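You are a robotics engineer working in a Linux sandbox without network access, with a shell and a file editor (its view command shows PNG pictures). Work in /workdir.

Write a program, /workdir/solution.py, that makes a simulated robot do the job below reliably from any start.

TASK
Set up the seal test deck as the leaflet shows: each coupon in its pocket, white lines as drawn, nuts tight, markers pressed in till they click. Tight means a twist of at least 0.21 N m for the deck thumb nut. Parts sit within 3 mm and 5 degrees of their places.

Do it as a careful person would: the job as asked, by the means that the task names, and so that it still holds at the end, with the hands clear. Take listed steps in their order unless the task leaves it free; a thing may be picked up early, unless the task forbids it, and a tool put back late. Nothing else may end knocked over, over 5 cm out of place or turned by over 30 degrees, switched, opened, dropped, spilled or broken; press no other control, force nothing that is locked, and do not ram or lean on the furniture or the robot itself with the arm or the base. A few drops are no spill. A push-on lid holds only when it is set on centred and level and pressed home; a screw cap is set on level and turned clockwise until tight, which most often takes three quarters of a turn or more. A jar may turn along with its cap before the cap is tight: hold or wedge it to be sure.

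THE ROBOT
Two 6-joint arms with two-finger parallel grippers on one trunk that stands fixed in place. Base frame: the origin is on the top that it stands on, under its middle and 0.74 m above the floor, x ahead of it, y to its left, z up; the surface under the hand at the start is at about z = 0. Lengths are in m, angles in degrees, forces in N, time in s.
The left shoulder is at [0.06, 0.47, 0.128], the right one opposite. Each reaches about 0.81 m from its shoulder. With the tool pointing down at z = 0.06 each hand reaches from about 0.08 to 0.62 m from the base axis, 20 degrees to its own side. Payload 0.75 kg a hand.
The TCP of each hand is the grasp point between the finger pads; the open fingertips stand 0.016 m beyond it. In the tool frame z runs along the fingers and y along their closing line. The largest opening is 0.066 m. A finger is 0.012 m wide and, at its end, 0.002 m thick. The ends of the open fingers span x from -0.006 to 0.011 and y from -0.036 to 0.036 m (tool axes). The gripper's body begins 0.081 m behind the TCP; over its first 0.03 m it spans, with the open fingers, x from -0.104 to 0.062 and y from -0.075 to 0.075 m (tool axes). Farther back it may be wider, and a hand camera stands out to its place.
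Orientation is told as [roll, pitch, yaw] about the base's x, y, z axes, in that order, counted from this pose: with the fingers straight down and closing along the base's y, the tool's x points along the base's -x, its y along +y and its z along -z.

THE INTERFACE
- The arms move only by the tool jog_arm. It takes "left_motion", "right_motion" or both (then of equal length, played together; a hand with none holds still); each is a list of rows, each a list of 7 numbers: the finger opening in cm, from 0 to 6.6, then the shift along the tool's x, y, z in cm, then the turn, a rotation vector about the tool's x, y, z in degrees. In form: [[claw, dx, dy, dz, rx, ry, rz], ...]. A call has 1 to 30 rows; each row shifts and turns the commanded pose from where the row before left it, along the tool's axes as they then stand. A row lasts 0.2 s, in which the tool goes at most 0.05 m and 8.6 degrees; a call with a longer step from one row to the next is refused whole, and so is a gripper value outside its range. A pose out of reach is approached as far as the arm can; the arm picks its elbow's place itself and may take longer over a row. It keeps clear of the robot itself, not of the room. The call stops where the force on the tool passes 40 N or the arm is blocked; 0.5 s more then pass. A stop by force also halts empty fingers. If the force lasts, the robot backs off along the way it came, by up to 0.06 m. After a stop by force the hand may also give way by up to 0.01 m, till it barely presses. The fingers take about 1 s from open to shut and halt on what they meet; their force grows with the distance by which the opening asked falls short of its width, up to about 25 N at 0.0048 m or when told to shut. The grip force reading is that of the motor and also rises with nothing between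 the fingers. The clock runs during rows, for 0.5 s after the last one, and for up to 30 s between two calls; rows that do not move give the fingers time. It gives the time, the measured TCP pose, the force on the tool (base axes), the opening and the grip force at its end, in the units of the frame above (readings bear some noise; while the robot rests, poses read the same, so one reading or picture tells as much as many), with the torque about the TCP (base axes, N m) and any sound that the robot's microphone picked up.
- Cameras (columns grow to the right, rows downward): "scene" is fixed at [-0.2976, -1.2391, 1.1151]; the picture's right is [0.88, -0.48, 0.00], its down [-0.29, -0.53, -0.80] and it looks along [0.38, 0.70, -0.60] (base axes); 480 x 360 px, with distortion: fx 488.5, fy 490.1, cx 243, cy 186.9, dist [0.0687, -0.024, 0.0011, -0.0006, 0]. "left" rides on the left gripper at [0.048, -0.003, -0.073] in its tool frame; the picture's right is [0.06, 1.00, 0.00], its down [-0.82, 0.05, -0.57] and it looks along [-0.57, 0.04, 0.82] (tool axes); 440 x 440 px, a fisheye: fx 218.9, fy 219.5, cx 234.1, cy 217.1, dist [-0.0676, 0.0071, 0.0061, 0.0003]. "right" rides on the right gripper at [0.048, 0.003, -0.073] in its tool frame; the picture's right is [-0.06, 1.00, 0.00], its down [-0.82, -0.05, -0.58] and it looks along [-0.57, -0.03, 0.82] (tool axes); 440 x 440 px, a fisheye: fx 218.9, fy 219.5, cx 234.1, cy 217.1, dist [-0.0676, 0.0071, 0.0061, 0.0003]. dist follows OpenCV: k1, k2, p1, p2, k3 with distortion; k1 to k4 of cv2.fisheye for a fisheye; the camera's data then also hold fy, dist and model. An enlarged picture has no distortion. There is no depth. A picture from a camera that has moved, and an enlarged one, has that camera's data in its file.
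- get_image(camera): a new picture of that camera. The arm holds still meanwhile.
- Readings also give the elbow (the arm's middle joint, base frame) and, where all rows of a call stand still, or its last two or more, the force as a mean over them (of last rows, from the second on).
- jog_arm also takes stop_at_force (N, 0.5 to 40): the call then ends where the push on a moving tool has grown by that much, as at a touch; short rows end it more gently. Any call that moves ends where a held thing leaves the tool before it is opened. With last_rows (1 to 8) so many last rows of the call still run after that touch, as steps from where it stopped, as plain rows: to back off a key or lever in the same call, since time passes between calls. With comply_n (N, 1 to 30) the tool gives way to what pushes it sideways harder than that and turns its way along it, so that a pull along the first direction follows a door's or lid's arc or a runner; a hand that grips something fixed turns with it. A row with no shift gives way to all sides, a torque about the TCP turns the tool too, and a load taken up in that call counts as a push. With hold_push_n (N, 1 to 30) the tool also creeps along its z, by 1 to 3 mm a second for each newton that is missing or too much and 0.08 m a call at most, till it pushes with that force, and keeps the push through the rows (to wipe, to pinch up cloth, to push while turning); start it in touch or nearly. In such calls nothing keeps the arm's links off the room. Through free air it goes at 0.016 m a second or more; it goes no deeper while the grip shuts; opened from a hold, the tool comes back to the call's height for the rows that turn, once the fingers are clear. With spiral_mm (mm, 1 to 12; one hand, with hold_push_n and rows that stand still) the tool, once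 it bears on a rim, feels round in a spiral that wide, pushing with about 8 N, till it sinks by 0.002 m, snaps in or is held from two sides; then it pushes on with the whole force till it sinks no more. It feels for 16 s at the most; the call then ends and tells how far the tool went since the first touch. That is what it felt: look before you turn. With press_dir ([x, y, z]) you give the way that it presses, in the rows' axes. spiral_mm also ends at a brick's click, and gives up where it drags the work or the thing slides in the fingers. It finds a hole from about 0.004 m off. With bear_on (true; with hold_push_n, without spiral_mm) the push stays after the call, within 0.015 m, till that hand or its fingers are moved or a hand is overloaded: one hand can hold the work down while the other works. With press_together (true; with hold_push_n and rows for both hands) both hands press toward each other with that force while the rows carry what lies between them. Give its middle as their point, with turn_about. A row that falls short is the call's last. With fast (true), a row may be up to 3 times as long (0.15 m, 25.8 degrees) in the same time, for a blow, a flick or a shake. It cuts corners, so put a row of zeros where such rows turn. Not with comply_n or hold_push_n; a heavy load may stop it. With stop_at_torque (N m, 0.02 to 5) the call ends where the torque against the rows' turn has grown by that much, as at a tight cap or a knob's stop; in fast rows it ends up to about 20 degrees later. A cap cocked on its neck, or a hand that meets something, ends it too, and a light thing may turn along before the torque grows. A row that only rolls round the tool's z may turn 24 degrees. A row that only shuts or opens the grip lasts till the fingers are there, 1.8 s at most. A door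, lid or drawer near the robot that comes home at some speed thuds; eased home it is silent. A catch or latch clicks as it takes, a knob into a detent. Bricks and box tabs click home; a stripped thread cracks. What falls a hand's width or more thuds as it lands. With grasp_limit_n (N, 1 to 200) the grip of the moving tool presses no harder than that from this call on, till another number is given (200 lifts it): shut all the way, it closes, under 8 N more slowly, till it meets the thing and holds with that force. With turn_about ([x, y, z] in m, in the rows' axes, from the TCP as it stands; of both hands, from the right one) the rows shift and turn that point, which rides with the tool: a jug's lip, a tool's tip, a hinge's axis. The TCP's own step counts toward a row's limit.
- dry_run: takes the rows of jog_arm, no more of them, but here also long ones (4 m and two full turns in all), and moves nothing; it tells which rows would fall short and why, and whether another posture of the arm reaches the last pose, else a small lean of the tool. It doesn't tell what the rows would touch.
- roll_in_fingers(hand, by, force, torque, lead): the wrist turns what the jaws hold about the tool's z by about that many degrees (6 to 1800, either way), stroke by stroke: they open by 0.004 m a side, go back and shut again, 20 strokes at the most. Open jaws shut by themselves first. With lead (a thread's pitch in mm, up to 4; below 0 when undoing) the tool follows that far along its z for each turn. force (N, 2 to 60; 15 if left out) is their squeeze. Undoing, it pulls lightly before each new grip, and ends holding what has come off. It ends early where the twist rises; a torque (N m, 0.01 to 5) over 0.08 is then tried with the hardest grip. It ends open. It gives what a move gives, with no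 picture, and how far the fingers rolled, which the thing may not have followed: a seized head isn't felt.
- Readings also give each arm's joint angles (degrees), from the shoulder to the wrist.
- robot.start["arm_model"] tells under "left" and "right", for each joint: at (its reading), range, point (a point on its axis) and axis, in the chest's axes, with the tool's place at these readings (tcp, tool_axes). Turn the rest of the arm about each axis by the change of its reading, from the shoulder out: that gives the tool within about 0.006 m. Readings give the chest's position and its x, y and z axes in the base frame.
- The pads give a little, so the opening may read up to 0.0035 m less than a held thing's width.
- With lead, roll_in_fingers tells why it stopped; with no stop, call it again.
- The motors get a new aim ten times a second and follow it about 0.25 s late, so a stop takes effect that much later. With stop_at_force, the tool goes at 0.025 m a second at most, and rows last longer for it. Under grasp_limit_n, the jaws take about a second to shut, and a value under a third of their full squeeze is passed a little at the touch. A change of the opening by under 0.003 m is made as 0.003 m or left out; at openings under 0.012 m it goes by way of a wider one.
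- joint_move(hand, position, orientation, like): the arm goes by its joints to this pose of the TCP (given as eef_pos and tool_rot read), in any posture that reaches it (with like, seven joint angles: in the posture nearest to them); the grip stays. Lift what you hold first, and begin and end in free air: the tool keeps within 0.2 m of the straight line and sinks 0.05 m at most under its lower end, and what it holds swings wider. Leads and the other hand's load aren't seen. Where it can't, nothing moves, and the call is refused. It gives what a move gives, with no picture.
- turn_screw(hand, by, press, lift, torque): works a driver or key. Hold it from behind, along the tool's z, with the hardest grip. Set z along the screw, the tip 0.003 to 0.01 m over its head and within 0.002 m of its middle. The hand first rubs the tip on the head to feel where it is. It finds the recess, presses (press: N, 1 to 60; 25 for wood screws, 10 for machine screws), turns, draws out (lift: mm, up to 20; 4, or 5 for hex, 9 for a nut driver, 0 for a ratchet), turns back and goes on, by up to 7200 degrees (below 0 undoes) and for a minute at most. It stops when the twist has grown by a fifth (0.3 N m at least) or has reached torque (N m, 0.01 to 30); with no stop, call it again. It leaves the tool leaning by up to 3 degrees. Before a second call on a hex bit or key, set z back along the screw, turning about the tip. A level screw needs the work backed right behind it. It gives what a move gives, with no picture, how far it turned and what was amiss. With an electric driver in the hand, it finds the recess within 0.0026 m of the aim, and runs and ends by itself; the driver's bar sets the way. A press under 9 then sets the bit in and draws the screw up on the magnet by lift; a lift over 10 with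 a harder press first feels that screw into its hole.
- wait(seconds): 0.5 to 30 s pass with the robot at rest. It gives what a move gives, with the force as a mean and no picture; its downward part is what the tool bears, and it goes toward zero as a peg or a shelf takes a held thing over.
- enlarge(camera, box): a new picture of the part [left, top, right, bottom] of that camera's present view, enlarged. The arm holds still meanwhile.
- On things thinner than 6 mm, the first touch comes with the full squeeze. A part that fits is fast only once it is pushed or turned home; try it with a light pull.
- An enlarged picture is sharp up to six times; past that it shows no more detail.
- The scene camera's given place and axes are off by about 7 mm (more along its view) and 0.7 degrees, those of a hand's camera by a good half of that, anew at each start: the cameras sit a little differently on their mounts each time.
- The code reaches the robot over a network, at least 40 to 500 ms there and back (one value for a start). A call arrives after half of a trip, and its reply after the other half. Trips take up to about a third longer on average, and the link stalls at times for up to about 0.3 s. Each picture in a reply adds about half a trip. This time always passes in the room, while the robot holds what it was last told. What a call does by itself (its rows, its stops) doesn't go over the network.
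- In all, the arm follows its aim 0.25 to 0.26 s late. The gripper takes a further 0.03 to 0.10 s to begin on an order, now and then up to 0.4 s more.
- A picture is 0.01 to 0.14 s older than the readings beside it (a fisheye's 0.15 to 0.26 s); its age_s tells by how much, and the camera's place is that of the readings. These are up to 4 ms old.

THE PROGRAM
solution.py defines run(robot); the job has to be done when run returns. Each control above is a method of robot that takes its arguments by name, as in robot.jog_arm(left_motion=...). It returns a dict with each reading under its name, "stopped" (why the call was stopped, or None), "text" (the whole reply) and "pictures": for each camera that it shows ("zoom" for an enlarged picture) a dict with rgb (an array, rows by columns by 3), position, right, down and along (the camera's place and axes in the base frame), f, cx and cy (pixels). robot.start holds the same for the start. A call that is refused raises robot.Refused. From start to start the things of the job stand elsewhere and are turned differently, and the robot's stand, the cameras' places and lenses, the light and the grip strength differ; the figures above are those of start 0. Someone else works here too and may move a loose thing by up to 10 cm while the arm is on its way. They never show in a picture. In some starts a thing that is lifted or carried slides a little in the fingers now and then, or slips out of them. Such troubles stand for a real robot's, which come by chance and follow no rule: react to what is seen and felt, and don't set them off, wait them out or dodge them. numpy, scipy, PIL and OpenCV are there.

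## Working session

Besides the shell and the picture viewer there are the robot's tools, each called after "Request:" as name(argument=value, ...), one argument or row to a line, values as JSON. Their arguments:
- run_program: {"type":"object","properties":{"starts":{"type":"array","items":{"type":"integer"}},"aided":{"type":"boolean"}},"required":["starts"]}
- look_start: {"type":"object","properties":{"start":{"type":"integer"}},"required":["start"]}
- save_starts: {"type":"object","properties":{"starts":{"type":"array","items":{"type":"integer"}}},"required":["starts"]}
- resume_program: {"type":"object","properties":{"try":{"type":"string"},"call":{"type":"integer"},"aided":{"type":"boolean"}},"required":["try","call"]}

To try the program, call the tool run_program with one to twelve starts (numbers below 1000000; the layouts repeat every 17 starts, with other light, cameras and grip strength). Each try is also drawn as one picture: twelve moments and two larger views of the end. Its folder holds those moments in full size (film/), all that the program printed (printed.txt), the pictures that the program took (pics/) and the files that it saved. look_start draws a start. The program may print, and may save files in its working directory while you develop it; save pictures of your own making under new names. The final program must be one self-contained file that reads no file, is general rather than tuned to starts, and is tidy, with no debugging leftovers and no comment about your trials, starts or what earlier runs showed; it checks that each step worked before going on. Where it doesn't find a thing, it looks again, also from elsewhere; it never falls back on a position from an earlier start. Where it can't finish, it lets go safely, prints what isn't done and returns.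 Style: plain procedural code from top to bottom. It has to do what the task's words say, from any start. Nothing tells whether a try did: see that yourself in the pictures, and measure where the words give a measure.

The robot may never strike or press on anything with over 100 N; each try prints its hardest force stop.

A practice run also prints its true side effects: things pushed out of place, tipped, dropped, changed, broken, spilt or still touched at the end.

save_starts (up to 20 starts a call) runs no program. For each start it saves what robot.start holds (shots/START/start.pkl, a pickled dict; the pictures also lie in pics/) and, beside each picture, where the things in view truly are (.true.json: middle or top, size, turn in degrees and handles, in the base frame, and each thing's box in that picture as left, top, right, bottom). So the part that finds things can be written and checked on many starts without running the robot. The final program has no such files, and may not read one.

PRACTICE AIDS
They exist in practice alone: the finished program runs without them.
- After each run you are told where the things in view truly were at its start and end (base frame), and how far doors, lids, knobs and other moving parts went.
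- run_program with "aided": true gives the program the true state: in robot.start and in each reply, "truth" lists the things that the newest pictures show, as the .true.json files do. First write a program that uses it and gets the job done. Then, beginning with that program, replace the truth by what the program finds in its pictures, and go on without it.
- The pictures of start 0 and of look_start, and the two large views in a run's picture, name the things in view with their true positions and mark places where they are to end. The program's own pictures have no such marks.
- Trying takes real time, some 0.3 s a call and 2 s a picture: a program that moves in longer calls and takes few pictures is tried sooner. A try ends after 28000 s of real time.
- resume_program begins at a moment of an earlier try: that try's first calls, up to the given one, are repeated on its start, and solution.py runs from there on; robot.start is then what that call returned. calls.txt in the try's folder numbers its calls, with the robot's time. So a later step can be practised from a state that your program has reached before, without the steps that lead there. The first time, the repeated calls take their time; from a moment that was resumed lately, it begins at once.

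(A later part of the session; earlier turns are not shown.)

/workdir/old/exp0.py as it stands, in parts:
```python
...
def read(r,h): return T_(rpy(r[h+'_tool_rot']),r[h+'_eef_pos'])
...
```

```bash
cd /workdir; sed -n 1380,1850p final.py
```

```text
    return T, score


# ---------------------------------------------------------------- picking up and setting down

def over(arm, T, height):
    """The pose so high over T, or as near to that as the arm reaches."""
    return fk(arm, raised(arm, T, T[2, 3] + height))


def load_pose(arm):
    return tool(arm) @ arm["held"]["in_tool"]


def roomy_opening(arm, T, held, blocks):
    """The opening round a part that leaves the fingers the most room, on both their sides."""
    def room(opening):
        outside = np.sort(clearances(arm, ik(arm, T), opening, blocks[1:]))[:2].clip(None, 0.011).mean()
        return min((opening - held["width"]) / 2 - 0.002, outside)

    return max([min(OPEN, held["width"] + spare) for spare in GAPS_TO_GRASP[held["model"]["kind"]]], key=room)


def let_go(world, arm):
    """Opens the fingers a little, notes where the part was left and lifts the hand clear.
    The soft arm springs aside as it lets go, so it is first centred round the part again."""
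    held, T = arm["held"], tool(arm)
    opening = roomy_opening(arm, T, held, obstacles(world, held["part"]))
    held["part"].update(in_hand=False, T=load_pose(arm), pics=[])
    arm["held"] = None
    set_fingers(arm, max(opening, arm["width"] + 0.008))
    settle(arm, T, 1.5, 3, 0.5)
    glide(arm, over(arm, T, 0.055))
    set_fingers(arm, OPEN)


def note_loss(world, arm):
    """Notes that the part has slipped out of the hand, and lies somewhere unknown."""
    part = arm["held"]["part"]
    let_go(world, arm)
    part["T"] = None


def pick_up(world, move, part):
    """Looks at the part from over it and grips it, unless it lies otherwise than planned. Tells whether the hand holds it."""
    arm, grasp, model = move["arm"], move["grasp"], part["model"]
    part["T"] = move["T"]
    T = part["T"] @ grasp["in_part"]
    way = [raised(arm, P, height) for P, height in ((tool(arm), 0.15), (T, 0.15), (T, T[2, 3] + 0.06), (T, 0))]
    if not passable(arm, way) or not travel(arm, over(arm, T, 0.06), obstacles(world)):
        part["doubts"][move["index"]] += 6
        return False
    inspect(world, arm, part)
    if part["T"] is None:
        return False
    if np.linalg.norm(part["T"][:3, 3] - move["T"][:3, 3]) > 0.012 or turn_between(model, part["T"], move["T"]) > 12:
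        return False
    T, held = part["T"] @ grasp["in_part"], dict(part=part, model=model, width=grasp["width"], origin=part["T"])
    arm["opening"] = roomy_opening(arm, T, held, obstacles(world, part))
    glide(arm, over(arm, T, 0.025))
    settle(arm, over(arm, T, 0.025), 2)
    reached = glide(arm, T, 0.01) and settle(arm, T, 1.2)
    arm["held"] = dict(held, in_tool=inv(tool(arm)) @ part["T"])
    if reached:
        set_fingers(arm, 0)
    if not reached or not holding(arm):
        part["doubts"][move["index"]] += 1
        let_go(world, arm)
        return False
    arm["held"]["in_tool"] = squared(arm["held"]["in_tool"], grasp, model)
    part.update(in_hand=True, T=None, doubts=0 * part["doubts"])
    return True


def squared(in_tool, grasp, model):
    """A part's pose in the hand once the jaws have centred it and set it square between them."""
    across = in_tool[:3, :3] @ grasp["in_part"][:3, 1] if model["turns"] else EY - in_tool[:3, 2] * in_tool[1, 2]
    centre = apply(in_tool, grasp["centre"])
    return pose(swing(across, EY), centre * [1, 0, 1]) @ shifted(in_tool, -centre)


def own_pictures(arm):
    wide = look(arm)
    return close_ups(arm, arm["held"]["model"], load_pose(arm), wide)


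def measure_hold(arm, pics, widths=(5, 3, 2, 1.5)):
    """Measures how the held part sits in the hand, in which it may have slid. Tells whether the pictures show it."""
    held = arm["held"]
    model, T, hand = held["model"], load_pose(arm), tool(arm)
    axes = np.kron(np.eye(2), hand[:3, :3])
    prior = axes @ belief((3, 0.3, 3), (0.5, 5, 0.5)) @ axes.T
    crops = cropped(model, apply(T, model["middle"]), pics)
    slides = [pose(p=shift * MM) for shift in (0 * EZ, 6 * EZ, -5 * EZ, 5 * EX, -5 * EX)]
    slides += [pose(rot(EY, turn)) for turn in (12, -12)]
    fits = [fit(model, hand @ slide @ held["in_tool"], crops, widths, prior, anchor=T)[:2] for slide in slides]
    T, score = max([(fits[0][0], fits[0][1] + 0.04)] + fits[1:], key=lambda item: item[1])
    if score > 0.3:
        held["in_tool"] = inv(hand) @ T
    return score > 0.3


def note_deck(world, T):
    """Moves the deck, and the parts fitted to it, to where it has been seen to stand."""
    T = pose(rot(EZ, heading(T[:3, 0])), np.r_[T[:2, 3], DECK_FEET * MM])
    change = T @ inv(world["deck"])
    if np.abs(apply(T, DECK["solids"][0]) - apply(world["deck"], DECK["solids"][0])).max() > 0.005:
        world["deck"] = T
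        for part in world["parts"]:
            if part["done"]:
                part["T"] = change @ part["T"]


def measure_deck(world, arm, pics):
    """The deck's pose as this hand sees it from here, or None."""
    cover = neighbours(world, world["deck"][:3, 3], 0.25)
    if arm["held"] is not None:
        cover.append((arm["held"]["model"], load_pose(arm)))
    T = fit(DECK, world["deck"], pics[-1:], (6, 3, 1.5), belief(3, 1), cover)[0]
    T, score, _ = fit(DECK, T, pics, (3, 1.5, 1), belief(3, 1), cover, world["deck"])
    if score > 0.38:
        note_deck(world, T)
        return T
    return None


def seek_deck(world, arm):
    """Looks for the deck from farther off, as it may have been moved. Tells whether it is found."""
    fitted = [(part["model"], inv(world["deck"]) @ part["T"]) for part in world["parts"] if part["done"]]
    for pic in tour(arm, DECK_VIEWS, obstacles(world) + UNSEEN):
        T = find_deck(pic, world["deck"], fitted)
        if T is not None:
            note_deck(world, T)
            return True
    return False


def press(arm, newtons, rows, **options):
    """Creeps down till the tool pushes with so many newtons. The soft arm pushes outward then, so it is sent a little inward."""
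    way = unit(0.35 * unit((arm["shoulder"] - tool(arm)[:3, 3]) * [1, 1, 0]) - EZ)
    arm["slack"] = np.zeros(6)
    jog(arm, still(arm, rows), hold_push_n=newtons, press_dir=[float(x) for x in tool(arm)[:3, :3].T @ way], **options)


def best_hold(world, arm, target):
    """The variant of a target pose to which the hand can best bring what it holds, looking inward; and the cost."""
    held, blocks = arm["held"], np.array(obstacles(world))
    inward = (world["deck"][:3, 3] - target[:3, 3]) * [2, 2, 0]
    tools = [(T, T @ inv(held["in_tool"])) for T in variants(held["model"], target)]
    return min(((T, access(arm, P, held["width"], blocks) + inward @ P[:3, 0]) for T, P in tools), key=lambda item: item[1])


def set_down(world, arm, targets):
    """Sets the held part down on the table, in the one of these poses that suits the hand best."""
    held = arm["held"]
    T = min((best_hold(world, arm, T) for T in targets), key=lambda item: item[1])[0]
    if holding(arm):
        travel(arm, shifted(T, EZ * 0.02) @ inv(held["in_tool"]), obstacles(world))
    if not holding(arm):
        note_loss(world, arm)
        return
    measure_hold(arm, own_pictures(arm))
    settle(arm, shifted(T, EZ * 0.004) @ inv(held["in_tool"]), 2)
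    press(arm, 2, 5)
    let_go(world, arm)


def set_aside(world, arm):
    set_down(world, arm, relay_poses(arm["held"]["model"], load_pose(arm), obstacles(world)) or [arm["held"]["origin"]])


# ---------------------------------------------------------------- fitting the parts to the deck

# A stud's pitch, the height over its seat at which a nut meets the thread, and the twist (N m) that is tight.
PITCH, THREAD, TIGHT = 0.00125, 0.0077, 0.21


def lifted(arm, T, height):
    """The tool pose that has the held part so high over pose T."""
    return T @ pose(p=EZ * height) @ inv(arm["held"]["in_tool"])


def height_over(arm, T):
    return (load_pose(arm)[:3, 3] - T[:3, 3]) @ T[:3, 2]


def hole_pictures(world, viewer, arm, goal):
    """One hand's pictures of the held marker over its hole, and the deck's pose as they show it there, or None."""
    marker, hole = arm["held"]["model"], apply(world["deck"] @ goal, box(5, 5, 7, 7) * MM)
    wide = look(viewer)
    close = enlarge(viewer, wide, np.vstack([apply(load_pose(arm), marker["hull"]), hole]), 0.005)
    pics = [wide] if close is None else [close, wide]
    deck = measure_deck(world, viewer, pics)
    if deck is not None:
        deck = fit(HOLES, deck, pics[:1], (5, 3, 1.5), belief(1.5, 0.02), [(marker, load_pose(arm))])[0]
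    return pics, deck


def measure_marker(world, arms, arm, goal):
    """Measures the held marker and the deck, also from the side, as one camera can't judge the pin's distance.
    Tells whether the marker shows, and gives the deck's pose or None."""
    other = arms[HANDS[arm["hand"] == "left"]]
    T = side_pose(arm, other, apply(world["deck"] @ goal, EZ * 0.011), obstacles(world))
    aside = T is not None and travel(other, T, obstacles(world) + arm_blocks(arm))
    pics, deck = hole_pictures(world, arm, arm, goal)
    more, from_there = hole_pictures(world, other, arm, goal) if aside and deck is not None else ([], None)
    if from_there is not None:
        pics += [dict(pic, T=deck @ inv(from_there) @ pic["T"]) for pic in more]
    return measure_hold(arm, pics, (10, 7, 5, 3, 2)), deck


def line_up(world, arms, arm, goal, height):
    """Brings the held part over its pose on the deck, going by pictures of both. Gives that pose, or None."""
    model, deck = arm["held"]["model"], world["deck"]
    for _ in range(4):
        T, cost = best_hold(world, arm, deck @ goal)
        if cost == np.inf or not travel(arm, lifted(arm, T, height), obstacles(world)) or not holding(arm):
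            return None
        if model["kind"] == "marker":
            shown, deck = measure_marker(world, arms, arm, goal)
        else:
            pics = own_pictures(arm)
            shown, deck = measure_hold(arm, pics), measure_deck(world, arm, pics)
        if not shown:
            return None
        if deck is not None:
            T = nearest_variant(model, deck @ goal, load_pose(arm))
            if np.abs(apply(load_pose(arm), model["hull"]) - apply(T, model["hull"] + EZ * height)).max() < 0.012:
                return T
        use(world, arms, arm)
        if deck is None and not seek_deck(world, arm):
            return None
        deck = world["deck"] if deck is None else deck
    return None


def lower(arm, T, start, end):
    """Lines the held part up closely at one height over pose T, and lowers it straight to another."""
    glide(arm, lifted(arm, T, start), 0.01)
    settle(arm, lifted(arm, T, start), 0.9, 6, 0.3)
    glide(arm, lifted(arm, T, end), 0.004)
    return height_over(arm, T)


def sink(arm, T, height, newtons):
    """Presses the held part lightly, then feels round for the way in, while it stands higher than this.
    Tells whether it is in."""
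    for options in ({}, dict(spiral_mm=3)):
        if height_over(arm, T) > height and holding(arm):
            press(arm, newtons, 8, **options)
    if arm["force"][2] > 5:
        press(arm, 3, 4)
    return height_over(arm, T) < height + 0.0007 and holding(arm)


def insert_coupon(arm, T):
    lower(arm, T, 0.0115, 0.0045)
    return sink(arm, T, 0.0022, 7)


def insert_bar(arm, T):
    lower(arm, T, 0.036, 0.027)
    if lower(arm, T, 0.0245, 0.014) < 0.0165:
        glide(arm, lifted(arm, T, -0.002), 0.004)
    return sink(arm, T, 0.0025, 8)


def insert_nut(arm, T):
    lower(arm, T, 0.0145, 0.006)
    return sink(arm, T, THREAD + 0.0012, 6)


def insert_marker(arm, T):
    """Sets the marker's pin into the hole, presses harder and harder till it clicks, and eases off."""
    arm["clicked"] = False
    lower(arm, T, 0.0105, 0.002)
    if arm["clicked"] or sink(arm, T, 0.0045, 8):
        for newtons in (12, 16, 20, 24, 28):
            if holding(arm) and not arm["clicked"]:
                press(arm, newtons, 6)
        press(arm, 3, 8)
    return arm["clicked"]


# How each kind of part is put in, and the height at which it is lined up.
INSERTS = dict(coupon=(insert_coupon, 0.028), bar=(insert_bar, 0.046), nut=(insert_nut, 0.03), marker=(insert_marker, 0.02))


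def insert(world, arms, arm, goal):
    """Sets the held part into its pocket or hole, or onto its studs. Gives its pose there, or None."""
    put_in, hover = INSERTS[arm["held"]["model"]["kind"]]
    for _ in range(3):
        T = line_up(world, arms, arm, goal, hover)
        if T is None or put_in(arm, T):
            return T
        glide(arm, lifted(arm, T, hover), 0.01)
    return None


def roll(arm, wrist, **options):
    """Rolls the tool round its z till the last joint has this angle; clockwise raises it. Tells whether it was stopped."""
    count = int(abs(wrist - arm["q"][5]) / 24) + 1
    stopped = jog(arm, [[100 * arm["opening"], 0, 0, 0, 0, 0, (wrist - arm["q"][5]) / count]] * count, **options)["stopped"]
    if stopped:
        arm["slack"] = np.zeros(6)
    return bool(stopped)


def twists(arm, count):
    """Rolls on clockwise in small steps, and gives the torque against each."""
    rows = [[100 * arm["opening"], 0, 0, 0, 0, 0, 3]] + still(arm, 2)
    return np.array([jog(arm, rows)[arm["hand"] + "_moment"][2] for _ in range(count)])


def regrip(arm, T, height, wrist, aside=0.0):
    """Opens round the nut, rolls the wrist back and grips again, so far aside of the tool's axis. Tells whether it holds."""
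    set_fingers(arm, 0.042)
    roll(arm, wrist)
    T = nearest_variant(arm["held"]["model"], T, load_pose(arm))
    settle(arm, lifted(arm, T, height) @ pose(p=-EX * aside), 1.3, 5, 0.4)
    set_fingers(arm, 0)
    return holding(arm)


def tighten(arm, T, height):
    """Turns the nut till the fingers slip, several times over, as it gives a little more each time.
    Gives the greatest twist, less the wrist's own friction."""
    set_fingers(arm, 0.042)
    roll(arm, -40)
    friction, best = twists(arm, 7)[2:].mean(), 0
    for done in range(1, 9):
        if not regrip(arm, T, height, -20, 0.002):
            break
        felt = twists(arm, 12)
        best = max(best, np.convolve(felt, np.ones(3) / 3).max() - friction)
        if best < 0.09 or not holding(arm) or done >= 4 and best > 1.4 * TIGHT:
            break
    return best


def screw_down(arm, T):
    """Runs the held nut down its stud stroke by stroke and tightens it. Tells whether it took the twist, on the bar."""
    height = THREAD
    for _ in range(12):
        first = arm["q"][5]
        stiff = roll(arm, 140, stop_at_torque=0.1)
        height = max(0, height - PITCH * (arm["q"][5] - first) / 360)
        twist = tighten(arm, T, height) if stiff else 0
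        if twist > 0.09:
            return twist > TIGHT
        if not regrip(arm, T, height, -140):
            break
    return False


def seat_of(world, arm, part, goal):
    """Looks, twice if need be, whether a part has its pose on the deck. Gives that pose if so, else None.
    Along the line of sight a picture tells less, as it does of a round part's tilt."""
    model, left_at = part["model"], part["T"]
    for again in (False, True):
        if again:
            part["T"] = left_at
            turned = pose(rot(EZ, 25), left_at[:3, 3]) @ shifted(tool(arm), -left_at[:3, 3])
            travel(arm, over(arm, turned, 0.02), obstacles(world))
        pics = inspect(world, arm, part, False)
        deck = measure_deck(world, arm, pics)
        if part["T"] is not None and deck is not None:
            T = nearest_variant(model, deck @ goal, part["T"])
            miss, sight = middle(part) - apply(T, model["middle"]), unit(middle(part) - pics[-1]["T"][:3, 3])
            misses = [abs(miss @ sight), np.linalg.norm(np.cross(miss, sight)), turn_between(model, T, part["T"])]
            if np.less(misses, (0.009, 0.0025, 5) if model["turns"] else (0.015, 0.006, 20)).all():
                return T
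    return None


def fit_held(world, arms, arm, goal):
    """Fits the held part to the deck, or else sets it aside. Tells whether it is in its place:
    a marker shows that by its click, a nut by taking the twist, and other parts in pictures."""
    held = arm["held"]
    part, kind = held["part"], held["model"]["kind"]
    T = insert(world, arms, arm, goal)
    if T is None:
        use(world, arms, arm)
        set_aside(world, arm)
        return False
    if kind != "nut":
        let_go(world, arm)
        return arm["clicked"] if kind == "marker" else seat_of(world, arm, part, goal) is not None
    for tries_left in (2, 1, 0):
        part["tight"] = screw_down(arm, T)
        let_go(world, arm)
        seat = T if part["tight"] else seat_of(world, arm, part, goal)
        if seat is None or part["tight"] or not tries_left:
            return seat is not None
        arm["held"], T = held, nearest_variant(held["model"], seat, T)
        travel(arm, lifted(arm, T, 0.03), obstacles(world))
        regrip(arm, T, 0.003, -140)


# ---------------------------------------------------------------- the job

def next_move(world, arms, spare, goal):
    """The best move of any of the spare parts and that part, or None twice. A part that lies at the goal has to go first."""
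    spare = [part for part in spare if part["T"] is not None]
    spare = [part for part in spare if np.linalg.norm(middle(part) - goal[:3, 3]) < 0.06] or spare
    moves = [(plan(world, arms, part, goal), part) for part in spare]
    return min((item for item in moves if item[0] is not None), key=lambda item: item[0]["cost"], default=(None, None))


def carry_out(world, arms, name, goal):
    """Brings a part of this name to its pose on the deck. Tells whether it is there."""
    spare = [part for part in world["parts"] if part["name"] == name and not part["done"]]
    part, searches = None, 0
    for _ in range(30):
        lost = part is not None and part["T"] is None
        move, part = (None, None) if lost else next_move(world, arms, spare, world["deck"] @ goal)
        if move is None:
            if searches == 6:
                break
            for other in [] if lost else spare:
                other["T"] = None
            survey(world, arms, varied(TABLE_VIEWS + DECK_VIEWS[::3], searches % 3))
            searches += 1
            continue
        arm = move["arm"]
        use(world, arms, arm)
        if not pick_up(world, move, part):
            continue
        glide(arm, over(arm, tool(arm), 0.025), 0.012)
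        if not move["final"]:
            set_down(world, arm, [move["target"]])
            continue
        if fit_held(world, arms, arm, goal):
            part.update(done=True, T=world["deck"] @ goal)
            return True
    return False


def set_up_deck(world, arms):
    """Finds everything and goes through the leaflet's steps, as far as they succeed."""
    use(world, arms, None)
    for attempt in range(3):
        if world["deck"] is None:
            world["deck"], pics = calibrate(arms, varied(DECK_VIEWS, attempt), obstacles(world))
    if world["deck"] is None:
        print("The deck was not found.")
        return
    survey(world, arms, TABLE_VIEWS, pics)
    for name, goal in STEPS:
        if not carry_out(world, arms, name, goal):
            break


def run(robot):
    parts = [dict(name=name, model=MODELS[name], T=None, pics=[], in_hand=False, done=False, tight=name != "nut",
                  doubts=np.zeros(2 * len(GRASPS[MODELS[name]["kind"]]))) for name, _ in STEPS]
    world = dict(deck=None, furniture=None, parts=parts)
    arms = {hand: new_arm(robot, hand) for hand in HANDS}
    try:
        set_up_deck(world, arms)
    except robot.Refused as refusal:
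        print("The robot refused a call:", refusal)
    for arm in arms.values():
        if arm["held"] is not None:
            set_aside(world, arm)
    use(world, arms, None)
    for part in world["parts"]:
        if not (part["done"] and part["tight"]):
            print("Not done: the", part["name"], "is not", "tight." if part["done"] else "in its place.")
```

```bash
cd /workdir; export OMP_NUM_THREADS=1 OPENBLAS_NUM_THREADS=1; grep -n -i -E "DEV|\blog\(|seen\(|RESUME|pickle|open\(|truth|trial|start ?[0-9]" final.py; awk 'length>132' final.py | wc -l; python3 - <<'P'
import ast,re,builtins
s=open('final.py').read(); t=ast.parse(s)
defs=[]
for n in t.body:
    if isinstance(n,ast.FunctionDef): defs.append(n.name)
    elif isinstance(n,ast.Assign):
        for x in ast.walk(n.targets[0]):
            if isinstance(x,ast.Name): defs.append(x.id)
loads=[x.id for x in ast.walk(t) if isinstance(x,ast.Name) and isinstance(x.ctx,ast.Load)]
print('unused globals',[d for d in defs if d not in loads])
print('dups',[d for d in set(defs) if defs.count(d)>1])
import symtable
def walk(tb):
    for sym in tb.get_symbols():
        if sym.is_global() and sym.is_referenced() and sym.get_name() not in defs and not hasattr(builtins,sym.get_name()) and sym.get_name() not in('np','cv2','re','ConvexHull','Rotation','edge'): print('undefined',tb.get_name(),sym.get_name())
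    for c in tb.get_children(): walk(c)
walk(symtable.symtable(s,'f','exec'))
for n in ast.walk(t):
    if isinstance(n,ast.FunctionDef):
        st={x.id for x in ast.walk(n) if isinstance(x,ast.Name) and isinstance(x.ctx,ast.Store)}|{a.arg for a in n.args.args}
        ld={x.id for x in ast.walk(n) if isinstance(x,ast.Name) and isinstance(x.ctx,ast.Load)}
        u=st-ld-{'_'}
        if u: print('unused local',n.name,u)
P
cp final.py solution.py; python3 -c "import solution"; ./lg 032_start72 520 580 | cut -c1-200 | head -30
```

```text
251:    img = cv2.GaussianBlur(np.log(pic["rgb"].astype(np.float32) + 20), (0, 0), 0.8)
253:    r, g, b = np.log(cv2.GaussianBlur(pic["rgb"].astype(np.float32), (0, 0), 0.8) + 4).transpose(2, 0, 1)
784:        r, g, b = np.log(pic["rgb"].astype(np.float32) + 8).transpose(2, 0, 1)
0
unused globals ['run']
dups []
undefined top x
undefined top y
undefined top r
undefined top z
undefined top h
undefined top p
undefined top corners
undefined top turn
undefined top name
undefined top k
undefined top yaw
[522 818s p99] inspect nut 1.07 ([2.4, -0.5, 0.5], 'turned 7.2 tilt 0.0')
[525 823s p99] at grasp [-0.6 0.5 -0.1] [1. 0.3 2. ] 0.0432
[526 825s p99] shut 0.0277
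[528 828s p99] > jog_arm ['stopped in row 6 (left hand): the held thing left the tool; the commanded pose is now the measured one']
[528 828s p99] stop left stopped in row 6 (left hand): the held thing left the tool; the commanded pose is now the measured one ['stopped in row 6 (left hand): the held thing left the tool; the comman
[528 828s p99] LOST nut [0.366 0.356 0.104] 0.0
[577 929s p121] find nut [([357.0, 411.0, 16.0], 71, (0.73)), ([330.0, 126.0, 11.0], 11, (0.26))]
[577 929s p121] === nut left relay 3.8 lean 35 grasp 6
```

Request:
run_program(
  starts=[80,81,82,83,84,85,86,87,88,89,90,91],
)

```text
start 80: the program ran to its end; ended at 1395 s after 725 calls; force stops 0; side effects: none; picture: runs/033_start80/film.png
truly, at the start (base frame, m): deck plate middle [0.395, -0.006, 0.021], turned -93.0 degrees; ramp coupon middle [0.62, 0.27, 0.02], turned -11.0 degrees; dome coupon middle [0.358, -0.349, 0.026], turned -87.0 degrees; barrel coupon middle [0.36, 0.289, 0.027], turned -90.0 degrees; step coupon middle [0.315, -0.266, 0.027], turned -15.0 degrees; groove coupon middle [0.233, -0.279, 0.026], turned -108.0 degrees; flat coupon middle [0.221, 0.268, 0.02], turned -170.0 degrees; ridge coupon middle [0.413, -0.243, 0.027], turned 145.0 degrees; cone coupon middle [0.385, 0.214, 0.027], turned -6.0 degrees; clamp bar middle [0.352, -0.425, 0.043], turned 3.0 degrees; deck thumb nut middle [0.457, 0.385, 0.022], turned 163.0 degrees; tracking marker middle [0.35, 0.426, 0.013], turned 124.0 degrees; deck thumb nut middle [0.275, 0.128, 0.014], turned -177.0 degrees; tracking marker middle [0.303, 0.253, 0.016], turned 122.0 degrees; deck leaflet middle [0.615, -0.014, 0.133], turned -92.0 degrees; coupon board middle [0.37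, 0.299, 0.011], turned -90.0 degrees
truly, at the end (base frame, m): deck plate middle [0.395, -0.006, 0.021], turned -93.0 degrees; ramp coupon middle [0.434, 0.079, 0.032], turned -93.0 degrees; dome coupon middle [0.431, 0.022, 0.03], turned 87.0 degrees; barrel coupon middle [0.427, -0.036, 0.031], turned -93.0 degrees; step coupon middle [0.424, -0.095, 0.031], turned -3.0 degrees; groove coupon middle [0.366, 0.082, 0.03], turned 87.0 degrees; flat coupon middle [0.362, 0.025, 0.027], turned 177.0 degrees; ridge coupon middle [0.36, -0.033, 0.031], turned 177.0 degrees; cone coupon middle [0.356, -0.09, 0.031], turned -93.0 degrees; clamp bar middle [0.395, -0.005, 0.047], turned -93.0 degrees; deck thumb nut middle [0.388, -0.147, 0.043], turned -109.0 degrees; tracking marker middle [0.456, 0.133, 0.042], turned 102.0 degrees; deck thumb nut middle [0.402, 0.136, 0.043], turned 111.0 degrees; tracking marker middle [0.334, -0.145, 0.042], turned -178.0 degrees; yellow hose plug middle [0.282, 0.492, 0.015], turned -178.0 degrees; red hose plug middle [0.316, 0.492, 0.015], turned 0.0 degrees

start 81: the program ran to its end; ended at 1407 s after 737 calls; force stops 0; side effects: none; picture: runs/033_start81/film.png
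truly, at the start (base frame, m): deck plate middle [0.381, -0.013, 0.021], turned -92.0 degrees; ramp coupon middle [0.487, 0.309, 0.028], turned -50.0 degrees; dome coupon middle [0.365, -0.354, 0.026], turned -89.0 degrees; barrel coupon middle [0.36, 0.289, 0.027], turned -90.0 degrees; step coupon middle [0.341, -0.28, 0.027], turned -80.0 degrees; groove coupon middle [0.202, -0.342, 0.023], turned -122.0 degrees; flat coupon middle [0.252, 0.232, 0.023], turned 77.0 degrees; ridge coupon middle [0.196, -0.247, 0.023], turned 35.0 degrees; cone coupon middle [0.357, 0.382, 0.027], turned -169.0 degrees; clamp bar middle [0.383, -0.458, 0.038], turned 2.0 degrees; deck thumb nut middle [0.213, 0.127, 0.014], turned -148.0 degrees; tracking marker middle [0.302, 0.344, 0.016], turned -45.0 degrees; deck thumb nut middle [0.225, 0.412, 0.012], turned 145.0 degrees; tracking marker middle [0.195, 0.375, 0.008], turned -158.0 degrees; coupon board middle [0.37, 0.299, 0.011], turned -90.0 degrees; deck leaflet middle [0.62, 0.016, 0.133], turned -91.0 degrees
truly, at the end (base frame, m): deck plate middle [0.38, -0.013, 0.021], turned -93.0 degrees; ramp coupon middle [0.417, 0.072, 0.032], turned -93.0 degrees; dome coupon middle [0.414, 0.014, 0.03], turned 177.0 degrees; barrel coupon middle [0.412, -0.043, 0.031], turned -93.0 degrees; step coupon middle [0.409, -0.102, 0.031], turned -3.0 degrees; groove coupon middle [0.349, 0.075, 0.03], turned 87.0 degrees; flat coupon middle [0.347, 0.017, 0.027], turned -93.0 degrees; ridge coupon middle [0.344, -0.041, 0.031], turned -3.0 degrees; cone coupon middle [0.341, -0.098, 0.031], turned -93.0 degrees; clamp bar middle [0.379, -0.014, 0.047], turned 87.0 degrees; deck thumb nut middle [0.386, 0.129, 0.043],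 turned 13.0 degrees; tracking marker middle [0.319, -0.153, 0.042], turned -100.0 degrees; deck thumb nut middle [0.373, -0.155, 0.043], turned -175.0 degrees; tracking marker middle [0.44, 0.126, 0.042], turned -138.0 degrees; red hose plug middle [0.316, 0.492, 0.015], turned 0.0 degrees; teal t-shirt middle [0.353, -0.587, 0.036], its own corners (two of the hem, then the upper outer ends) [[0.358, -0.666, 0.005], [0.349, -0.594, 0.005], [0.451, -0.538, 0.005], [0.276, -0.642, 0.005]], the middle of its top edge [0.376, -0.503, 0.009], 20% lying open

start 82: the program ran to its end; ended at 1414 s after 746 calls; force stops 0; side effects: none; picture: runs/033_start82/film.png
truly, at the start (base frame, m): deck plate middle [0.387, -0.012, 0.021], turned -88.0 degrees; ramp coupon middle [0.109, 0.291, 0.02], turned -99.0 degrees; dome coupon middle [0.38, -0.334, 0.026], turned -90.0 degrees; barrel coupon middle [0.36, 0.289, 0.027], turned -90.0 degrees; step coupon middle [0.373, -0.253, 0.027], turned 28.0 degrees; groove coupon middle [0.3, -0.334, 0.026], turned 0.0 degrees; flat coupon middle [0.527, 0.294, 0.019], turned 41.0 degrees; ridge coupon middle [0.483, -0.266, 0.027], turned 28.0 degrees; cone coupon middle [0.619, 0.279, 0.019], turned 61.0 degrees; clamp bar middle [0.198, -0.265, 0.027], turned -90.0 degrees; deck thumb nut middle [0.243, 0.295, 0.022], turned -128.0 degrees; tracking marker middle [0.273, 0.203, 0.016], turned -172.0 degrees; deck thumb nut middle [0.329, 0.405, 0.022], turned -85.0 degrees; tracking marker middle [0.443, 0.3, 0.016], turned 107.0 degrees; deck leaflet middle [0.612, -0.002, 0.133], turned -89.0 degrees; coupon board middle [0.37, 0.299, 0.011], turned -90.0 degrees
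truly, at the end (base frame, m): deck plate middle [0.387, -0.012, 0.021], turned -88.0 degrees; ramp coupon middle [0.418, 0.076, 0.032], turned -88.0 degrees; dome coupon middle [0.419, 0.018, 0.03], turned -88.0 degrees; barrel coupon middle [0.422, -0.04, 0.031], turned -88.0 degrees; step coupon middle [0.423, -0.099, 0.031], turned 2.0 degrees; groove coupon middle [0.35, 0.073, 0.03], turned -88.0 degrees; flat coupon middle [0.352, 0.016, 0.027], turned -88.0 degrees; ridge coupon middle [0.353, -0.043, 0.031], turned -178.0 degrees; cone coupon middle [0.355, -0.1, 0.031], turned 2.0 degrees; clamp bar middle [0.386, -0.013, 0.047], turned 92.0 degrees; deck thumb nut middle [0.391, -0.154, 0.043], turned 145.0 degrees; tracking marker middle [0.437, 0.131, 0.042], turned 57.0 degrees; deck thumb nut middle [0.383, 0.129, 0.043], turned 173.0 degrees; tracking marker middle [0.337, -0.156, 0.042], turned -115.0 degrees; red hose plug middle [0.316, 0.492, 0.015], turned 0.0 degrees; yellow hose plug middle [0.282, 0.492, 0.015], turned -178.0 degrees

start 83: the program ran to its end; ended at 1681 s after 920 calls; force stops 0; side effects: none; picture: runs/033_start83/film.png
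truly, at the start (base frame, m): deck plate middle [0.378, -0.009, 0.021], turned -91.0 degrees; ramp coupon middle [0.359, 0.37, 0.028], turned -128.0 degrees; dome coupon middle [0.38, -0.334, 0.026], turned -90.0 degrees; barrel coupon middle [0.36, 0.289, 0.027], turned -90.0 degrees; step coupon middle [0.338, -0.261, 0.027], turned 150.0 degrees; groove coupon middle [0.212, -0.268, 0.022], turned -42.0 degrees; flat coupon middle [0.281, 0.343, 0.023], turned 154.0 degrees; ridge coupon middle [0.426, -0.223, 0.027], turned 162.0 degrees; cone coupon middle [0.477, 0.307, 0.027], turned -63.0 degrees; clamp bar middle [0.37, -0.409, 0.043], turned 0.0 degrees; deck thumb nut middle [0.178, 0.159, 0.014], turned 7.0 degrees; tracking marker middle [0.529, 0.364, 0.008], turned -72.0 degrees; deck thumb nut middle [0.227, 0.161, 0.014], turned -83.0 degrees; tracking marker middle [0.301, 0.247, 0.016], turned -156.0 degrees; coupon board middle [0.37, 0.299, 0.011], turned -90.0 degrees; deck leaflet middle [0.613, -0.006, 0.133], turned -92.0 degrees
truly, at the end (base frame, m): deck plate middle [0.378, -0.009, 0.021], turned -91.0 degrees; ramp coupon middle [0.413, 0.077, 0.032], turned -91.0 degrees; dome coupon middle [0.412, 0.019, 0.03], turned 179.0 degrees; barrel coupon middle [0.411, -0.038, 0.031], turned -90.0 degrees; step coupon middle [0.41, -0.097, 0.031], turned -1.0 degrees; groove coupon middle [0.345, 0.079, 0.03], turned -90.0 degrees; flat coupon middle [0.344, 0.021, 0.027], turned 89.0 degrees; ridge coupon middle [0.343, -0.038, 0.031], turned 179.0 degrees; cone coupon middle [0.342, -0.095, 0.031], turned -1.0 degrees; clamp bar middle [0.379, -0.008, 0.047], turned -91.0 degrees; deck thumb nut middle [0.376, -0.151, 0.043],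 turned -90.0 degrees; tracking marker middle [0.322, -0.15, 0.042], turned -81.0 degrees; deck thumb nut middle [0.38, 0.133, 0.043], turned 159.0 degrees; tracking marker middle [0.434, 0.132, 0.042], turned 67.0 degrees; teal t-shirt middle [0.353, -0.587, 0.036], its own corners (two of the hem, then the upper outer ends) [[0.358, -0.666, 0.005], [0.349, -0.594, 0.005], [0.451, -0.538, 0.005], [0.276, -0.642, 0.005]], the middle of its top edge [0.376, -0.503, 0.009], 20% lying open; soft goods tote middle [0.362, -0.59, 0.045], turned -90.0 degrees

start 84: the program ran to its end; ended at 1652 s after 824 calls; force stops 0; side effects: none; picture: runs/033_start84/film.png
truly, at the start (base frame, m): deck plate middle [0.399, -0.014, 0.021], turned -89.0 degrees; ramp coupon middle [0.605, 0.3, 0.02], turned 18.0 degrees; dome coupon middle [0.367, -0.345, 0.026], turned -87.0 degrees; barrel coupon middle [0.36, 0.289, 0.027], turned -90.0 degrees; step coupon middle [0.194, -0.241, 0.023], turned 51.0 degrees; groove coupon middle [0.246, -0.348, 0.026], turned -23.0 degrees; flat coupon middle [0.25, 0.168, 0.021], turned -176.0 degrees; ridge coupon middle [0.443, -0.23, 0.027], turned 102.0 degrees; cone coupon middle [0.291, 0.418, 0.027], turned 31.0 degrees; clamp bar middle [0.361, -0.421, 0.043], turned 3.0 degrees; deck thumb nut middle [0.378, 0.233, 0.022], turned 137.0 degrees; tracking marker middle [0.463, 0.332, 0.016], turned 138.0 degrees; deck thumb nut middle [0.356, 0.377, 0.022], turned -89.0 degrees; tracking marker middle [0.527, 0.288, 0.008], turned 30.0 degrees; coupon board middle [0.37, 0.299, 0.011], turned -90.0 degrees; blue hose plug middle [0.426, 0.492, 0.015], turned -179.0 degrees
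truly, at the end (base frame, m): deck plate middle [0.399, -0.014, 0.021], turned -89.0 degrees; ramp coupon middle [0.431, 0.074, 0.032], turned -89.0 degrees; dome coupon middle [0.432, 0.015, 0.03], turned -179.0 degrees; barrel coupon middle [0.433, -0.042, 0.031], turned -89.0 degrees; step coupon middle [0.434, -0.1, 0.031], turned 1.0 degrees; groove coupon middle [0.363, 0.073, 0.03], turned -89.0 degrees; flat coupon middle [0.364, 0.015, 0.027], turned -89.0 degrees; ridge coupon middle [0.365, -0.044, 0.031], turned -179.0 degrees; cone coupon middle [0.366, -0.101, 0.031], turned 91.0 degrees; clamp bar middle [0.398, -0.015, 0.047], turned -89.0 degrees; deck thumb nut middle [0.396, 0.128, 0.043], turned -28.0 degrees; tracking marker middle [0.45, 0.129, 0.042], turned 79.0 degrees; deck thumb nut middle [0.401, -0.156, 0.043], turned 79.0 degrees; tracking marker middle [0.347, -0.157, 0.042], turned 7.0 degrees; red hose plug middle [0.316, 0.492, 0.015], turned 0.0 degrees; yellow hose plug middle [0.282, 0.492, 0.015], turned -178.0 degrees

start 85: the program did not end by itself; ended at 339 s after 178 calls; force stops 0; side effects: deck flat is still touched; picture: runs/033_start85/film.png
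truly, at the start (base frame, m): deck plate middle [0.38, -0.016, 0.021], turned -87.0 degrees; ramp coupon middle [0.318, 0.436, 0.025], turned -94.0 degrees; dome coupon middle [0.365, -0.339, 0.026], turned -90.0 degrees; barrel coupon middle [0.36, 0.289, 0.027], turned -90.0 degrees; step coupon middle [0.382, -0.252, 0.027], turned 75.0 degrees; groove coupon middle [0.3, -0.257, 0.026], turned 101.0 degrees; flat coupon middle [0.439, 0.325, 0.023], turned -32.0 degrees; ridge coupon middle [0.228, -0.269, 0.027], turned 170.0 degrees; cone coupon middle [0.291, 0.198, 0.027], turned 152.0 degrees; clamp bar middle [0.356, -0.414, 0.043], turned 0.0 degrees; deck thumb nut middle [0.551, 0.285, 0.014], turned 168.0 degrees; tracking marker middle [0.248, 0.367, 0.016], turned -156.0 degrees; deck thumb nut middle [0.187, 0.185, 0.014], turned -32.0 degrees; tracking marker middle [0.478, 0.386, 0.016], turned -50.0 degrees; coupon board middle [0.37, 0.299, 0.011], turned -90.0 degrees; deck leaflet middle [0.618, -0.002, 0.133], turned -88.0 degrees
truly, at the end (base frame, m): deck plate middle [0.38, -0.016, 0.021], turned -87.0 degrees; ramp coupon middle [0.41, 0.073, 0.032], turned -87.0 degrees; dome coupon middle [0.412, 0.014, 0.03], turned -87.0 degrees; barrel coupon middle [0.416, -0.043, 0.031], turned -87.0 degrees; step coupon middle [0.418, -0.102, 0.031], turned 3.0 degrees; groove coupon middle [0.3, -0.257, 0.026], turned 101.0 degrees; flat coupon middle [0.348, 0.011, 0.056], turned -88.0 degrees; ridge coupon middle [0.228, -0.269, 0.027], turned 170.0 degrees; cone coupon middle [0.291, 0.198, 0.027], turned 152.0 degrees; clamp bar middle [0.356, -0.414, 0.043], turned 0.0 degrees; tracking marker middle [0.248, 0.367, 0.016], turned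 -156.0 degrees; deck thumb nut middle [0.187, 0.185, 0.014], turned -32.0 degrees; tracking marker middle [0.478, 0.386, 0.016], turned -50.0 degrees; teal t-shirt middle [0.353, -0.587, 0.036], its own corners (two of the hem, then the upper outer ends) [[0.357, -0.667, 0.005], [0.349, -0.594, 0.005], [0.451, -0.538, 0.005], [0.276, -0.642, 0.005]], the middle of its top edge [0.376, -0.503, 0.009], 20% lying open; soft goods tote middle [0.362, -0.59, 0.045], turned -90.0 degrees; deck leaflet middle [0.618, -0.002, 0.133], turned -88.0 degrees

start 86: the program ran to its end; ended at 1767 s after 832 calls; force stops 0; side effects: none; picture: runs/033_start86/film.png
truly, at the start (base frame, m): deck plate middle [0.396, 0.042, 0.021], turned -92.0 degrees; ramp coupon middle [0.563, 0.349, 0.02], turned 3.0 degrees; dome coupon middle [0.38, -0.284, 0.026], turned -90.0 degrees; barrel coupon middle [0.36, 0.339, 0.027], turned -90.0 degrees; step coupon middle [0.374, -0.168, 0.027], turned 13.0 degrees; groove coupon middle [0.179, -0.168, 0.018], turned 172.0 degrees; flat coupon middle [0.639, 0.405, 0.015], turned 46.0 degrees; ridge coupon middle [0.223, -0.25, 0.024], turned -120.0 degrees; cone coupon middle [0.253, 0.408, 0.027], turned 39.0 degrees; clamp bar middle [0.328, -0.392, 0.035], turned 178.0 degrees; deck thumb nut middle [0.162, 0.204, 0.014], turned -4.0 degrees; tracking marker middle [0.354, 0.477, 0.012], turned -141.0 degrees; deck thumb nut middle [0.209, 0.199, 0.014], turned 95.0 degrees; tracking marker middle [0.243, 0.302, 0.015], turned -104.0 degrees; clamp board middle [0.37, -0.274, 0.008], turned -90.0 degrees; deck leaflet middle [0.614, 0.063, 0.133], turned -91.0 degrees
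truly, at the end (base frame, m): deck plate middle [0.395, 0.043, 0.021], turned -92.0 degrees; ramp coupon middle [0.432, 0.128, 0.032], turned -92.0 degrees; dome coupon middle [0.43, 0.07, 0.03], turned 88.0 degrees; barrel coupon middle [0.428, 0.013, 0.031], turned -92.0 degrees; step coupon middle [0.425, -0.046, 0.031], turned -2.0 degrees; groove coupon middle [0.365, 0.13, 0.03], turned 88.0 degrees; flat coupon middle [0.362, 0.073, 0.027], turned -92.0 degrees; ridge coupon middle [0.36, 0.015, 0.031], turned 178.0 degrees; cone coupon middle [0.357, -0.042, 0.031], turned 178.0 degrees; clamp bar middle [0.395, 0.042, 0.047], turned -92.0 degrees; deck thumb nut middle [0.389, -0.099, 0.043], turned 161.0 degrees; tracking marker middle [0.335, -0.097, 0.042], turned 91.0 degrees; deck thumb nut middle [0.401, 0.184, 0.043], turned 120.0 degrees; tracking marker middle [0.455, 0.182, 0.042], turned 142.0 degrees; teal t-shirt middle [0.353, -0.537, 0.036], its own corners (two of the hem, then the upper outer ends) [[0.358, -0.616, 0.005], [0.349, -0.544, 0.005], [0.451, -0.488, 0.005], [0.276, -0.592, 0.005]], the middle of its top edge [0.376, -0.453, 0.009], 20% lying open; yellow hose plug middle [0.282, 0.542, 0.015], turned -178.0 degrees

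start 87: the program ran to its end; ended at 1734 s after 853 calls; force stops 0; side effects: none; picture: runs/033_start87/film.png
truly, at the start (base frame, m): deck plate middle [0.375, -0.013, 0.021], turned -94.0 degrees; ramp coupon middle [0.489, 0.375, 0.028], turned 64.0 degrees; dome coupon middle [0.38, -0.334, 0.026], turned -90.0 degrees; barrel coupon middle [0.36, 0.289, 0.027], turned -90.0 degrees; step coupon middle [0.449, -0.336, 0.027], turned 19.0 degrees; groove coupon middle [0.205, -0.236, 0.018], turned -170.0 degrees; flat coupon middle [0.343, 0.4, 0.023], turned 164.0 degrees; ridge coupon middle [0.299, -0.273, 0.027], turned -43.0 degrees; cone coupon middle [0.528, 0.268, 0.023], turned -101.0 degrees; clamp bar middle [0.37, -0.409, 0.043], turned 0.0 degrees; deck thumb nut middle [0.207, 0.157, 0.014], turned -123.0 degrees; tracking marker middle [0.266, 0.259, 0.016], turned 43.0 degrees; deck thumb nut middle [0.139, 0.184, 0.014], turned -23.0 degrees; tracking marker middle [0.414, 0.445, 0.008], turned 112.0 degrees; deck leaflet middle [0.622, -0.028, 0.133], turned -88.0 degrees; coupon board middle [0.37, 0.299, 0.011], turned -90.0 degrees
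truly, at the end (base frame, m): deck plate middle [0.374, -0.013, 0.021], turned -95.0 degrees; ramp coupon middle [0.414, 0.071, 0.032], turned -95.0 degrees; dome coupon middle [0.409, 0.012, 0.03], turned -95.0 degrees; barrel coupon middle [0.405, -0.045, 0.031], turned -95.0 degrees; step coupon middle [0.4, -0.103, 0.031], turned -5.0 degrees; groove coupon middle [0.348, 0.077, 0.03], turned 85.0 degrees; flat coupon middle [0.342, 0.019, 0.027], turned 175.0 degrees; ridge coupon middle [0.338, -0.04, 0.031], turned -5.0 degrees; cone coupon middle [0.332, -0.097, 0.031], turned 175.0 degrees; clamp bar middle [0.374, -0.014, 0.047], turned -95.0 degrees; deck thumb nut middle [0.386, 0.128, 0.043], turned -152.0 degrees; tracking marker middle [0.439, 0.124, 0.042], turned 75.0 degrees; deck thumb nut middle [0.362, -0.155, 0.043], turned 28.0 degrees; tracking marker middle [0.308, -0.15, 0.042], turned -23.0 degrees; yellow hose plug middle [0.282, 0.492, 0.015], turned -174.0 degrees; red hose plug middle [0.316, 0.492, 0.015], turned -2.0 degrees

start 88: the program ran to its end; ended at 1386 s after 732 calls; force stops 0; side effects: none; picture: runs/033_start88/film.png
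truly, at the start (base frame, m): deck plate middle [0.368, -0.021, 0.021], turned -89.0 degrees; ramp coupon middle [0.593, 0.309, 0.02], turned -133.0 degrees; dome coupon middle [0.352, -0.345, 0.026], turned -89.0 degrees; barrel coupon middle [0.36, 0.289, 0.027], turned -90.0 degrees; step coupon middle [0.216, -0.26, 0.027], turned -155.0 degrees; groove coupon middle [0.444, -0.322, 0.026], turned 25.0 degrees; flat coupon middle [0.248, 0.264, 0.023], turned 82.0 degrees; ridge coupon middle [0.231, -0.36, 0.027], turned -41.0 degrees; cone coupon middle [0.216, 0.363, 0.023], turned 66.0 degrees; clamp bar middle [0.343, -0.42, 0.043], turned 1.0 degrees; deck thumb nut middle [0.21, 0.137, 0.014], turned 25.0 degrees; tracking marker middle [0.365, 0.184, 0.016], turned 114.0 degrees; deck thumb nut middle [0.34, 0.431, 0.014], turned 117.0 degrees; tracking marker middle [0.203, 0.188, 0.008], turned -148.0 degrees; coupon board middle [0.37, 0.299, 0.011], turned -90.0 degrees; deck leaflet middle [0.617, -0.05, 0.133], turned -90.0 degrees
truly, at the end (base frame, m): deck plate middle [0.368, -0.021, 0.021], turned -89.0 degrees; ramp coupon middle [0.4, 0.066, 0.032], turned -89.0 degrees; dome coupon middle [0.401, 0.008, 0.03], turned -179.0 degrees; barrel coupon middle [0.402, -0.05, 0.031], turned -89.0 degrees; step coupon middle [0.402, -0.108, 0.031], turned 1.0 degrees; groove coupon middle [0.332, 0.065, 0.03], turned 91.0 degrees; flat coupon middle [0.333, 0.008, 0.027], turned -89.0 degrees; ridge coupon middle [0.333, -0.051, 0.031], turned 1.0 degrees; cone coupon middle [0.334, -0.108, 0.031], turned -179.0 degrees; clamp bar middle [0.368, -0.021, 0.047], turned -89.0 degrees; deck thumb nut middle [0.366, 0.121, 0.043], turned -18.0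 degrees; tracking marker middle [0.42, 0.122, 0.042], turned 29.0 degrees; deck thumb nut middle [0.369, -0.163, 0.043], turned -161.0 degrees; tracking marker middle [0.315, -0.164, 0.042], turned 168.0 degrees; red hose plug middle [0.316, 0.492, 0.015], turned 0.0 degrees; yellow hose plug middle [0.282, 0.492, 0.015], turned -178.0 degrees

start 89: the program did not end by itself; ended at 488 s after 260 calls; force stops 0; side effects: none; picture: runs/033_start89/film.png
truly, at the start (base frame, m): deck plate middle [0.391, -0.006, 0.021], turned -89.0 degrees; ramp coupon middle [0.21, 0.196, 0.024], turned 151.0 degrees; dome coupon middle [0.38, -0.334, 0.026], turned -90.0 degrees; barrel coupon middle [0.36, 0.289, 0.027], turned -90.0 degrees; step coupon middle [0.307, -0.358, 0.027], turned 180.0 degrees; groove coupon middle [0.201, -0.237, 0.018], turned 13.0 degrees; flat coupon middle [0.244, 0.281, 0.023], turned -14.0 degrees; ridge coupon middle [0.409, -0.217, 0.027], turned -175.0 degrees; cone coupon middle [0.525, 0.248, 0.023], turned -79.0 degrees; clamp bar middle [0.37, -0.409, 0.043], turned 0.0 degrees; deck thumb nut middle [0.351, 0.428, 0.014], turned 97.0 degrees; tracking marker middle [0.419, 0.35, 0.016], turned 5.0 degrees; deck thumb nut middle [0.54, 0.359, 0.014], turned 45.0 degrees; tracking marker middle [0.319, 0.353, 0.016], turned -18.0 degrees; deck leaflet middle [0.61, -0.01, 0.133], turned -91.0 degrees; coupon board middle [0.37, 0.299, 0.011], turned -90.0 degrees
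truly, at the end (base frame, m): deck plate middle [0.39, -0.005, 0.021], turned -89.0 degrees; ramp coupon middle [0.422, 0.083, 0.032], turned -89.0 degrees; dome coupon middle [0.424, 0.025, 0.03], turned 1.0 degrees; barrel coupon middle [0.425, -0.033, 0.031], turned -89.0 degrees; step coupon middle [0.426, -0.091, 0.031], turned 1.0 degrees; groove coupon middle [0.195, -0.141, 0.018], turned 13.0 degrees; flat coupon middle [0.356, 0.024, 0.027], turned 1.0 degrees; ridge coupon middle [0.409, -0.217, 0.027], turned -175.0 degrees; cone coupon middle [0.525, 0.248, 0.023], turned -79.0 degrees; clamp bar middle [0.37, -0.409, 0.043], turned 0.0 degrees; deck thumb nut middle [0.351, 0.428, 0.014], turned 97.0 degrees; tracking marker middle [0.419, 0.35, 0.016], turned 5.0 degrees; deck thumb nut middle [0.54, 0.359, 0.014], turned 45.0 degrees; tracking marker middle [0.319, 0.353, 0.016], turned -18.0 degrees; red hose plug middle [0.316, 0.492, 0.015], turned 0.0 degrees; yellow hose plug middle [0.282, 0.492, 0.015], turned -178.0 degrees

start 90: the program ran to its end; ended at 1242 s after 736 calls; force stops 0; side effects: none; picture: runs/033_start90/film.png
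truly, at the start (base frame, m): deck plate middle [0.399, -0.011, 0.021], turned -85.0 degrees; ramp coupon middle [0.62, 0.323, 0.02], turned 128.0 degrees; dome coupon middle [0.365, -0.343, 0.026], turned -86.0 degrees; barrel coupon middle [0.36, 0.289, 0.027], turned -90.0 degrees; step coupon middle [0.248, -0.284, 0.027], turned -30.0 degrees; groove coupon middle [0.44, -0.353, 0.026], turned 172.0 degrees; flat coupon middle [0.259, 0.431, 0.021], turned 108.0 degrees; ridge coupon middle [0.439, -0.235, 0.027], turned 28.0 degrees; cone coupon middle [0.484, 0.246, 0.027], turned 155.0 degrees; clamp bar middle [0.36, -0.418, 0.043], turned 4.0 degrees; deck thumb nut middle [0.111, 0.304, 0.014], turned -104.0 degrees; tracking marker middle [0.225, 0.192, 0.012], turned 140.0 degrees; deck thumb nut middle [0.206, 0.28, 0.014], turned -39.0 degrees; tracking marker middle [0.347, 0.438, 0.008], turned -119.0 degrees; coupon board middle [0.37, 0.299, 0.011], turned -90.0 degrees; blue hose plug middle [0.388, 0.492, 0.015], turned -177.0 degrees
truly, at the end (base frame, m): deck plate middle [0.399, -0.011, 0.021], turned -85.0 degrees; ramp coupon middle [0.424, 0.08, 0.032], turned -85.0 degrees; dome coupon middle [0.429, 0.021, 0.03], turned -175.0 degrees; barrel coupon middle [0.435, -0.036, 0.031], turned -85.0 degrees; step coupon middle [0.44, -0.094, 0.031], turned 6.0 degrees; groove coupon middle [0.357, 0.072, 0.03], turned 95.0 degrees; flat coupon middle [0.362, 0.015, 0.027], turned -174.0 degrees; ridge coupon middle [0.368, -0.043, 0.031], turned -175.0 degrees; cone coupon middle [0.373, -0.101, 0.031], turned -174.0 degrees; clamp bar middle [0.398, -0.011, 0.047], turned -85.0 degrees; deck thumb nut middle [0.412, -0.152, 0.043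], turned -158.0 degrees; tracking marker middle [0.439, 0.136, 0.042], turned 85.0 degrees; deck thumb nut middle [0.385, 0.131, 0.043], turned -21.0 degrees; tracking marker middle [0.358, -0.157, 0.042], turned -156.0 degrees; teal t-shirt middle [0.353, -0.587, 0.036], its own corners (two of the hem, then the upper outer ends) [[0.357, -0.667, 0.005], [0.349, -0.594, 0.005], [0.451, -0.538, 0.005], [0.276, -0.642, 0.005]], the middle of its top edge [0.376, -0.503, 0.009], 20% lying open; yellow hose middle [0.263, 0.583, 0.011]

start 91: the program ran to its end; ended at 1462 s after 837 calls; force stops 0; side effects: none; picture: runs/033_start91/film.png
truly, at the start (base frame, m): deck plate middle [0.385, -0.06, 0.021], turned -92.0 degrees; ramp coupon middle [0.216, 0.311, 0.024], turned 5.0 degrees; dome coupon middle [0.38, -0.384, 0.026], turned -90.0 degrees; barrel coupon middle [0.36, 0.239, 0.027], turned -90.0 degrees; step coupon middle [0.429, -0.278, 0.027], turned 140.0 degrees; groove coupon middle [0.469, -0.393, 0.026], turned 66.0 degrees; flat coupon middle [0.306, 0.378, 0.021], turned 59.0 degrees; ridge coupon middle [0.252, -0.379, 0.027], turned 68.0 degrees; clamp bar middle [0.37, -0.459, 0.043], turned 0.0 degrees; deck thumb nut middle [0.243, 0.233, 0.022], turned 84.0 degrees; tracking marker middle [0.395, 0.18, 0.016], turned -26.0 degrees; deck thumb nut middle [0.187, 0.118, 0.014], turned -46.0 degrees; tracking marker middle [0.531, 0.228, 0.008], turned -17.0 degrees; coupon board middle [0.37, 0.249, 0.011], turned -90.0 degrees; deck leaflet middle [0.62, -0.075, 0.133], turned -90.0 degrees; clamp board middle [0.37, -0.374, 0.008], turned -90.0 degrees
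truly, at the end (base frame, m): deck plate middle [0.384, -0.059, 0.021], turned -92.0 degrees; ramp coupon middle [0.421, 0.027, 0.032], turned -92.0 degrees; dome coupon middle [0.419, -0.032, 0.03], turned -92.0 degrees; barrel coupon middle [0.417, -0.09, 0.031], turned -92.0 degrees; step coupon middle [0.415, -0.148, 0.031], turned -2.0 degrees; groove coupon middle [0.353, 0.028, 0.03], turned -92.0 degrees; flat coupon middle [0.351, -0.029, 0.027], turned -92.0 degrees; ridge coupon middle [0.349, -0.088, 0.031], turned 178.0 degrees; cone coupon middle [0.347, -0.145, 0.031], turned 178.0 degrees; clamp bar middle [0.384, -0.06, 0.047], turned -92.0 degrees; deck thumb nut middle [0.389, 0.083, 0.043], turned -109.0 degrees; tracking marker middle [0.443, 0.081, 0.042], turned 95.0 degrees; deck thumb nut middle [0.379, -0.201, 0.043], turned -26.0 degrees; tracking marker middle [0.326, -0.199, 0.042], turned 138.0 degrees; yellow hose plug middle [0.282, 0.442, 0.015], turned -178.0 degrees; red hose plug middle [0.316, 0.442, 0.015], turned -1.0 degrees
```

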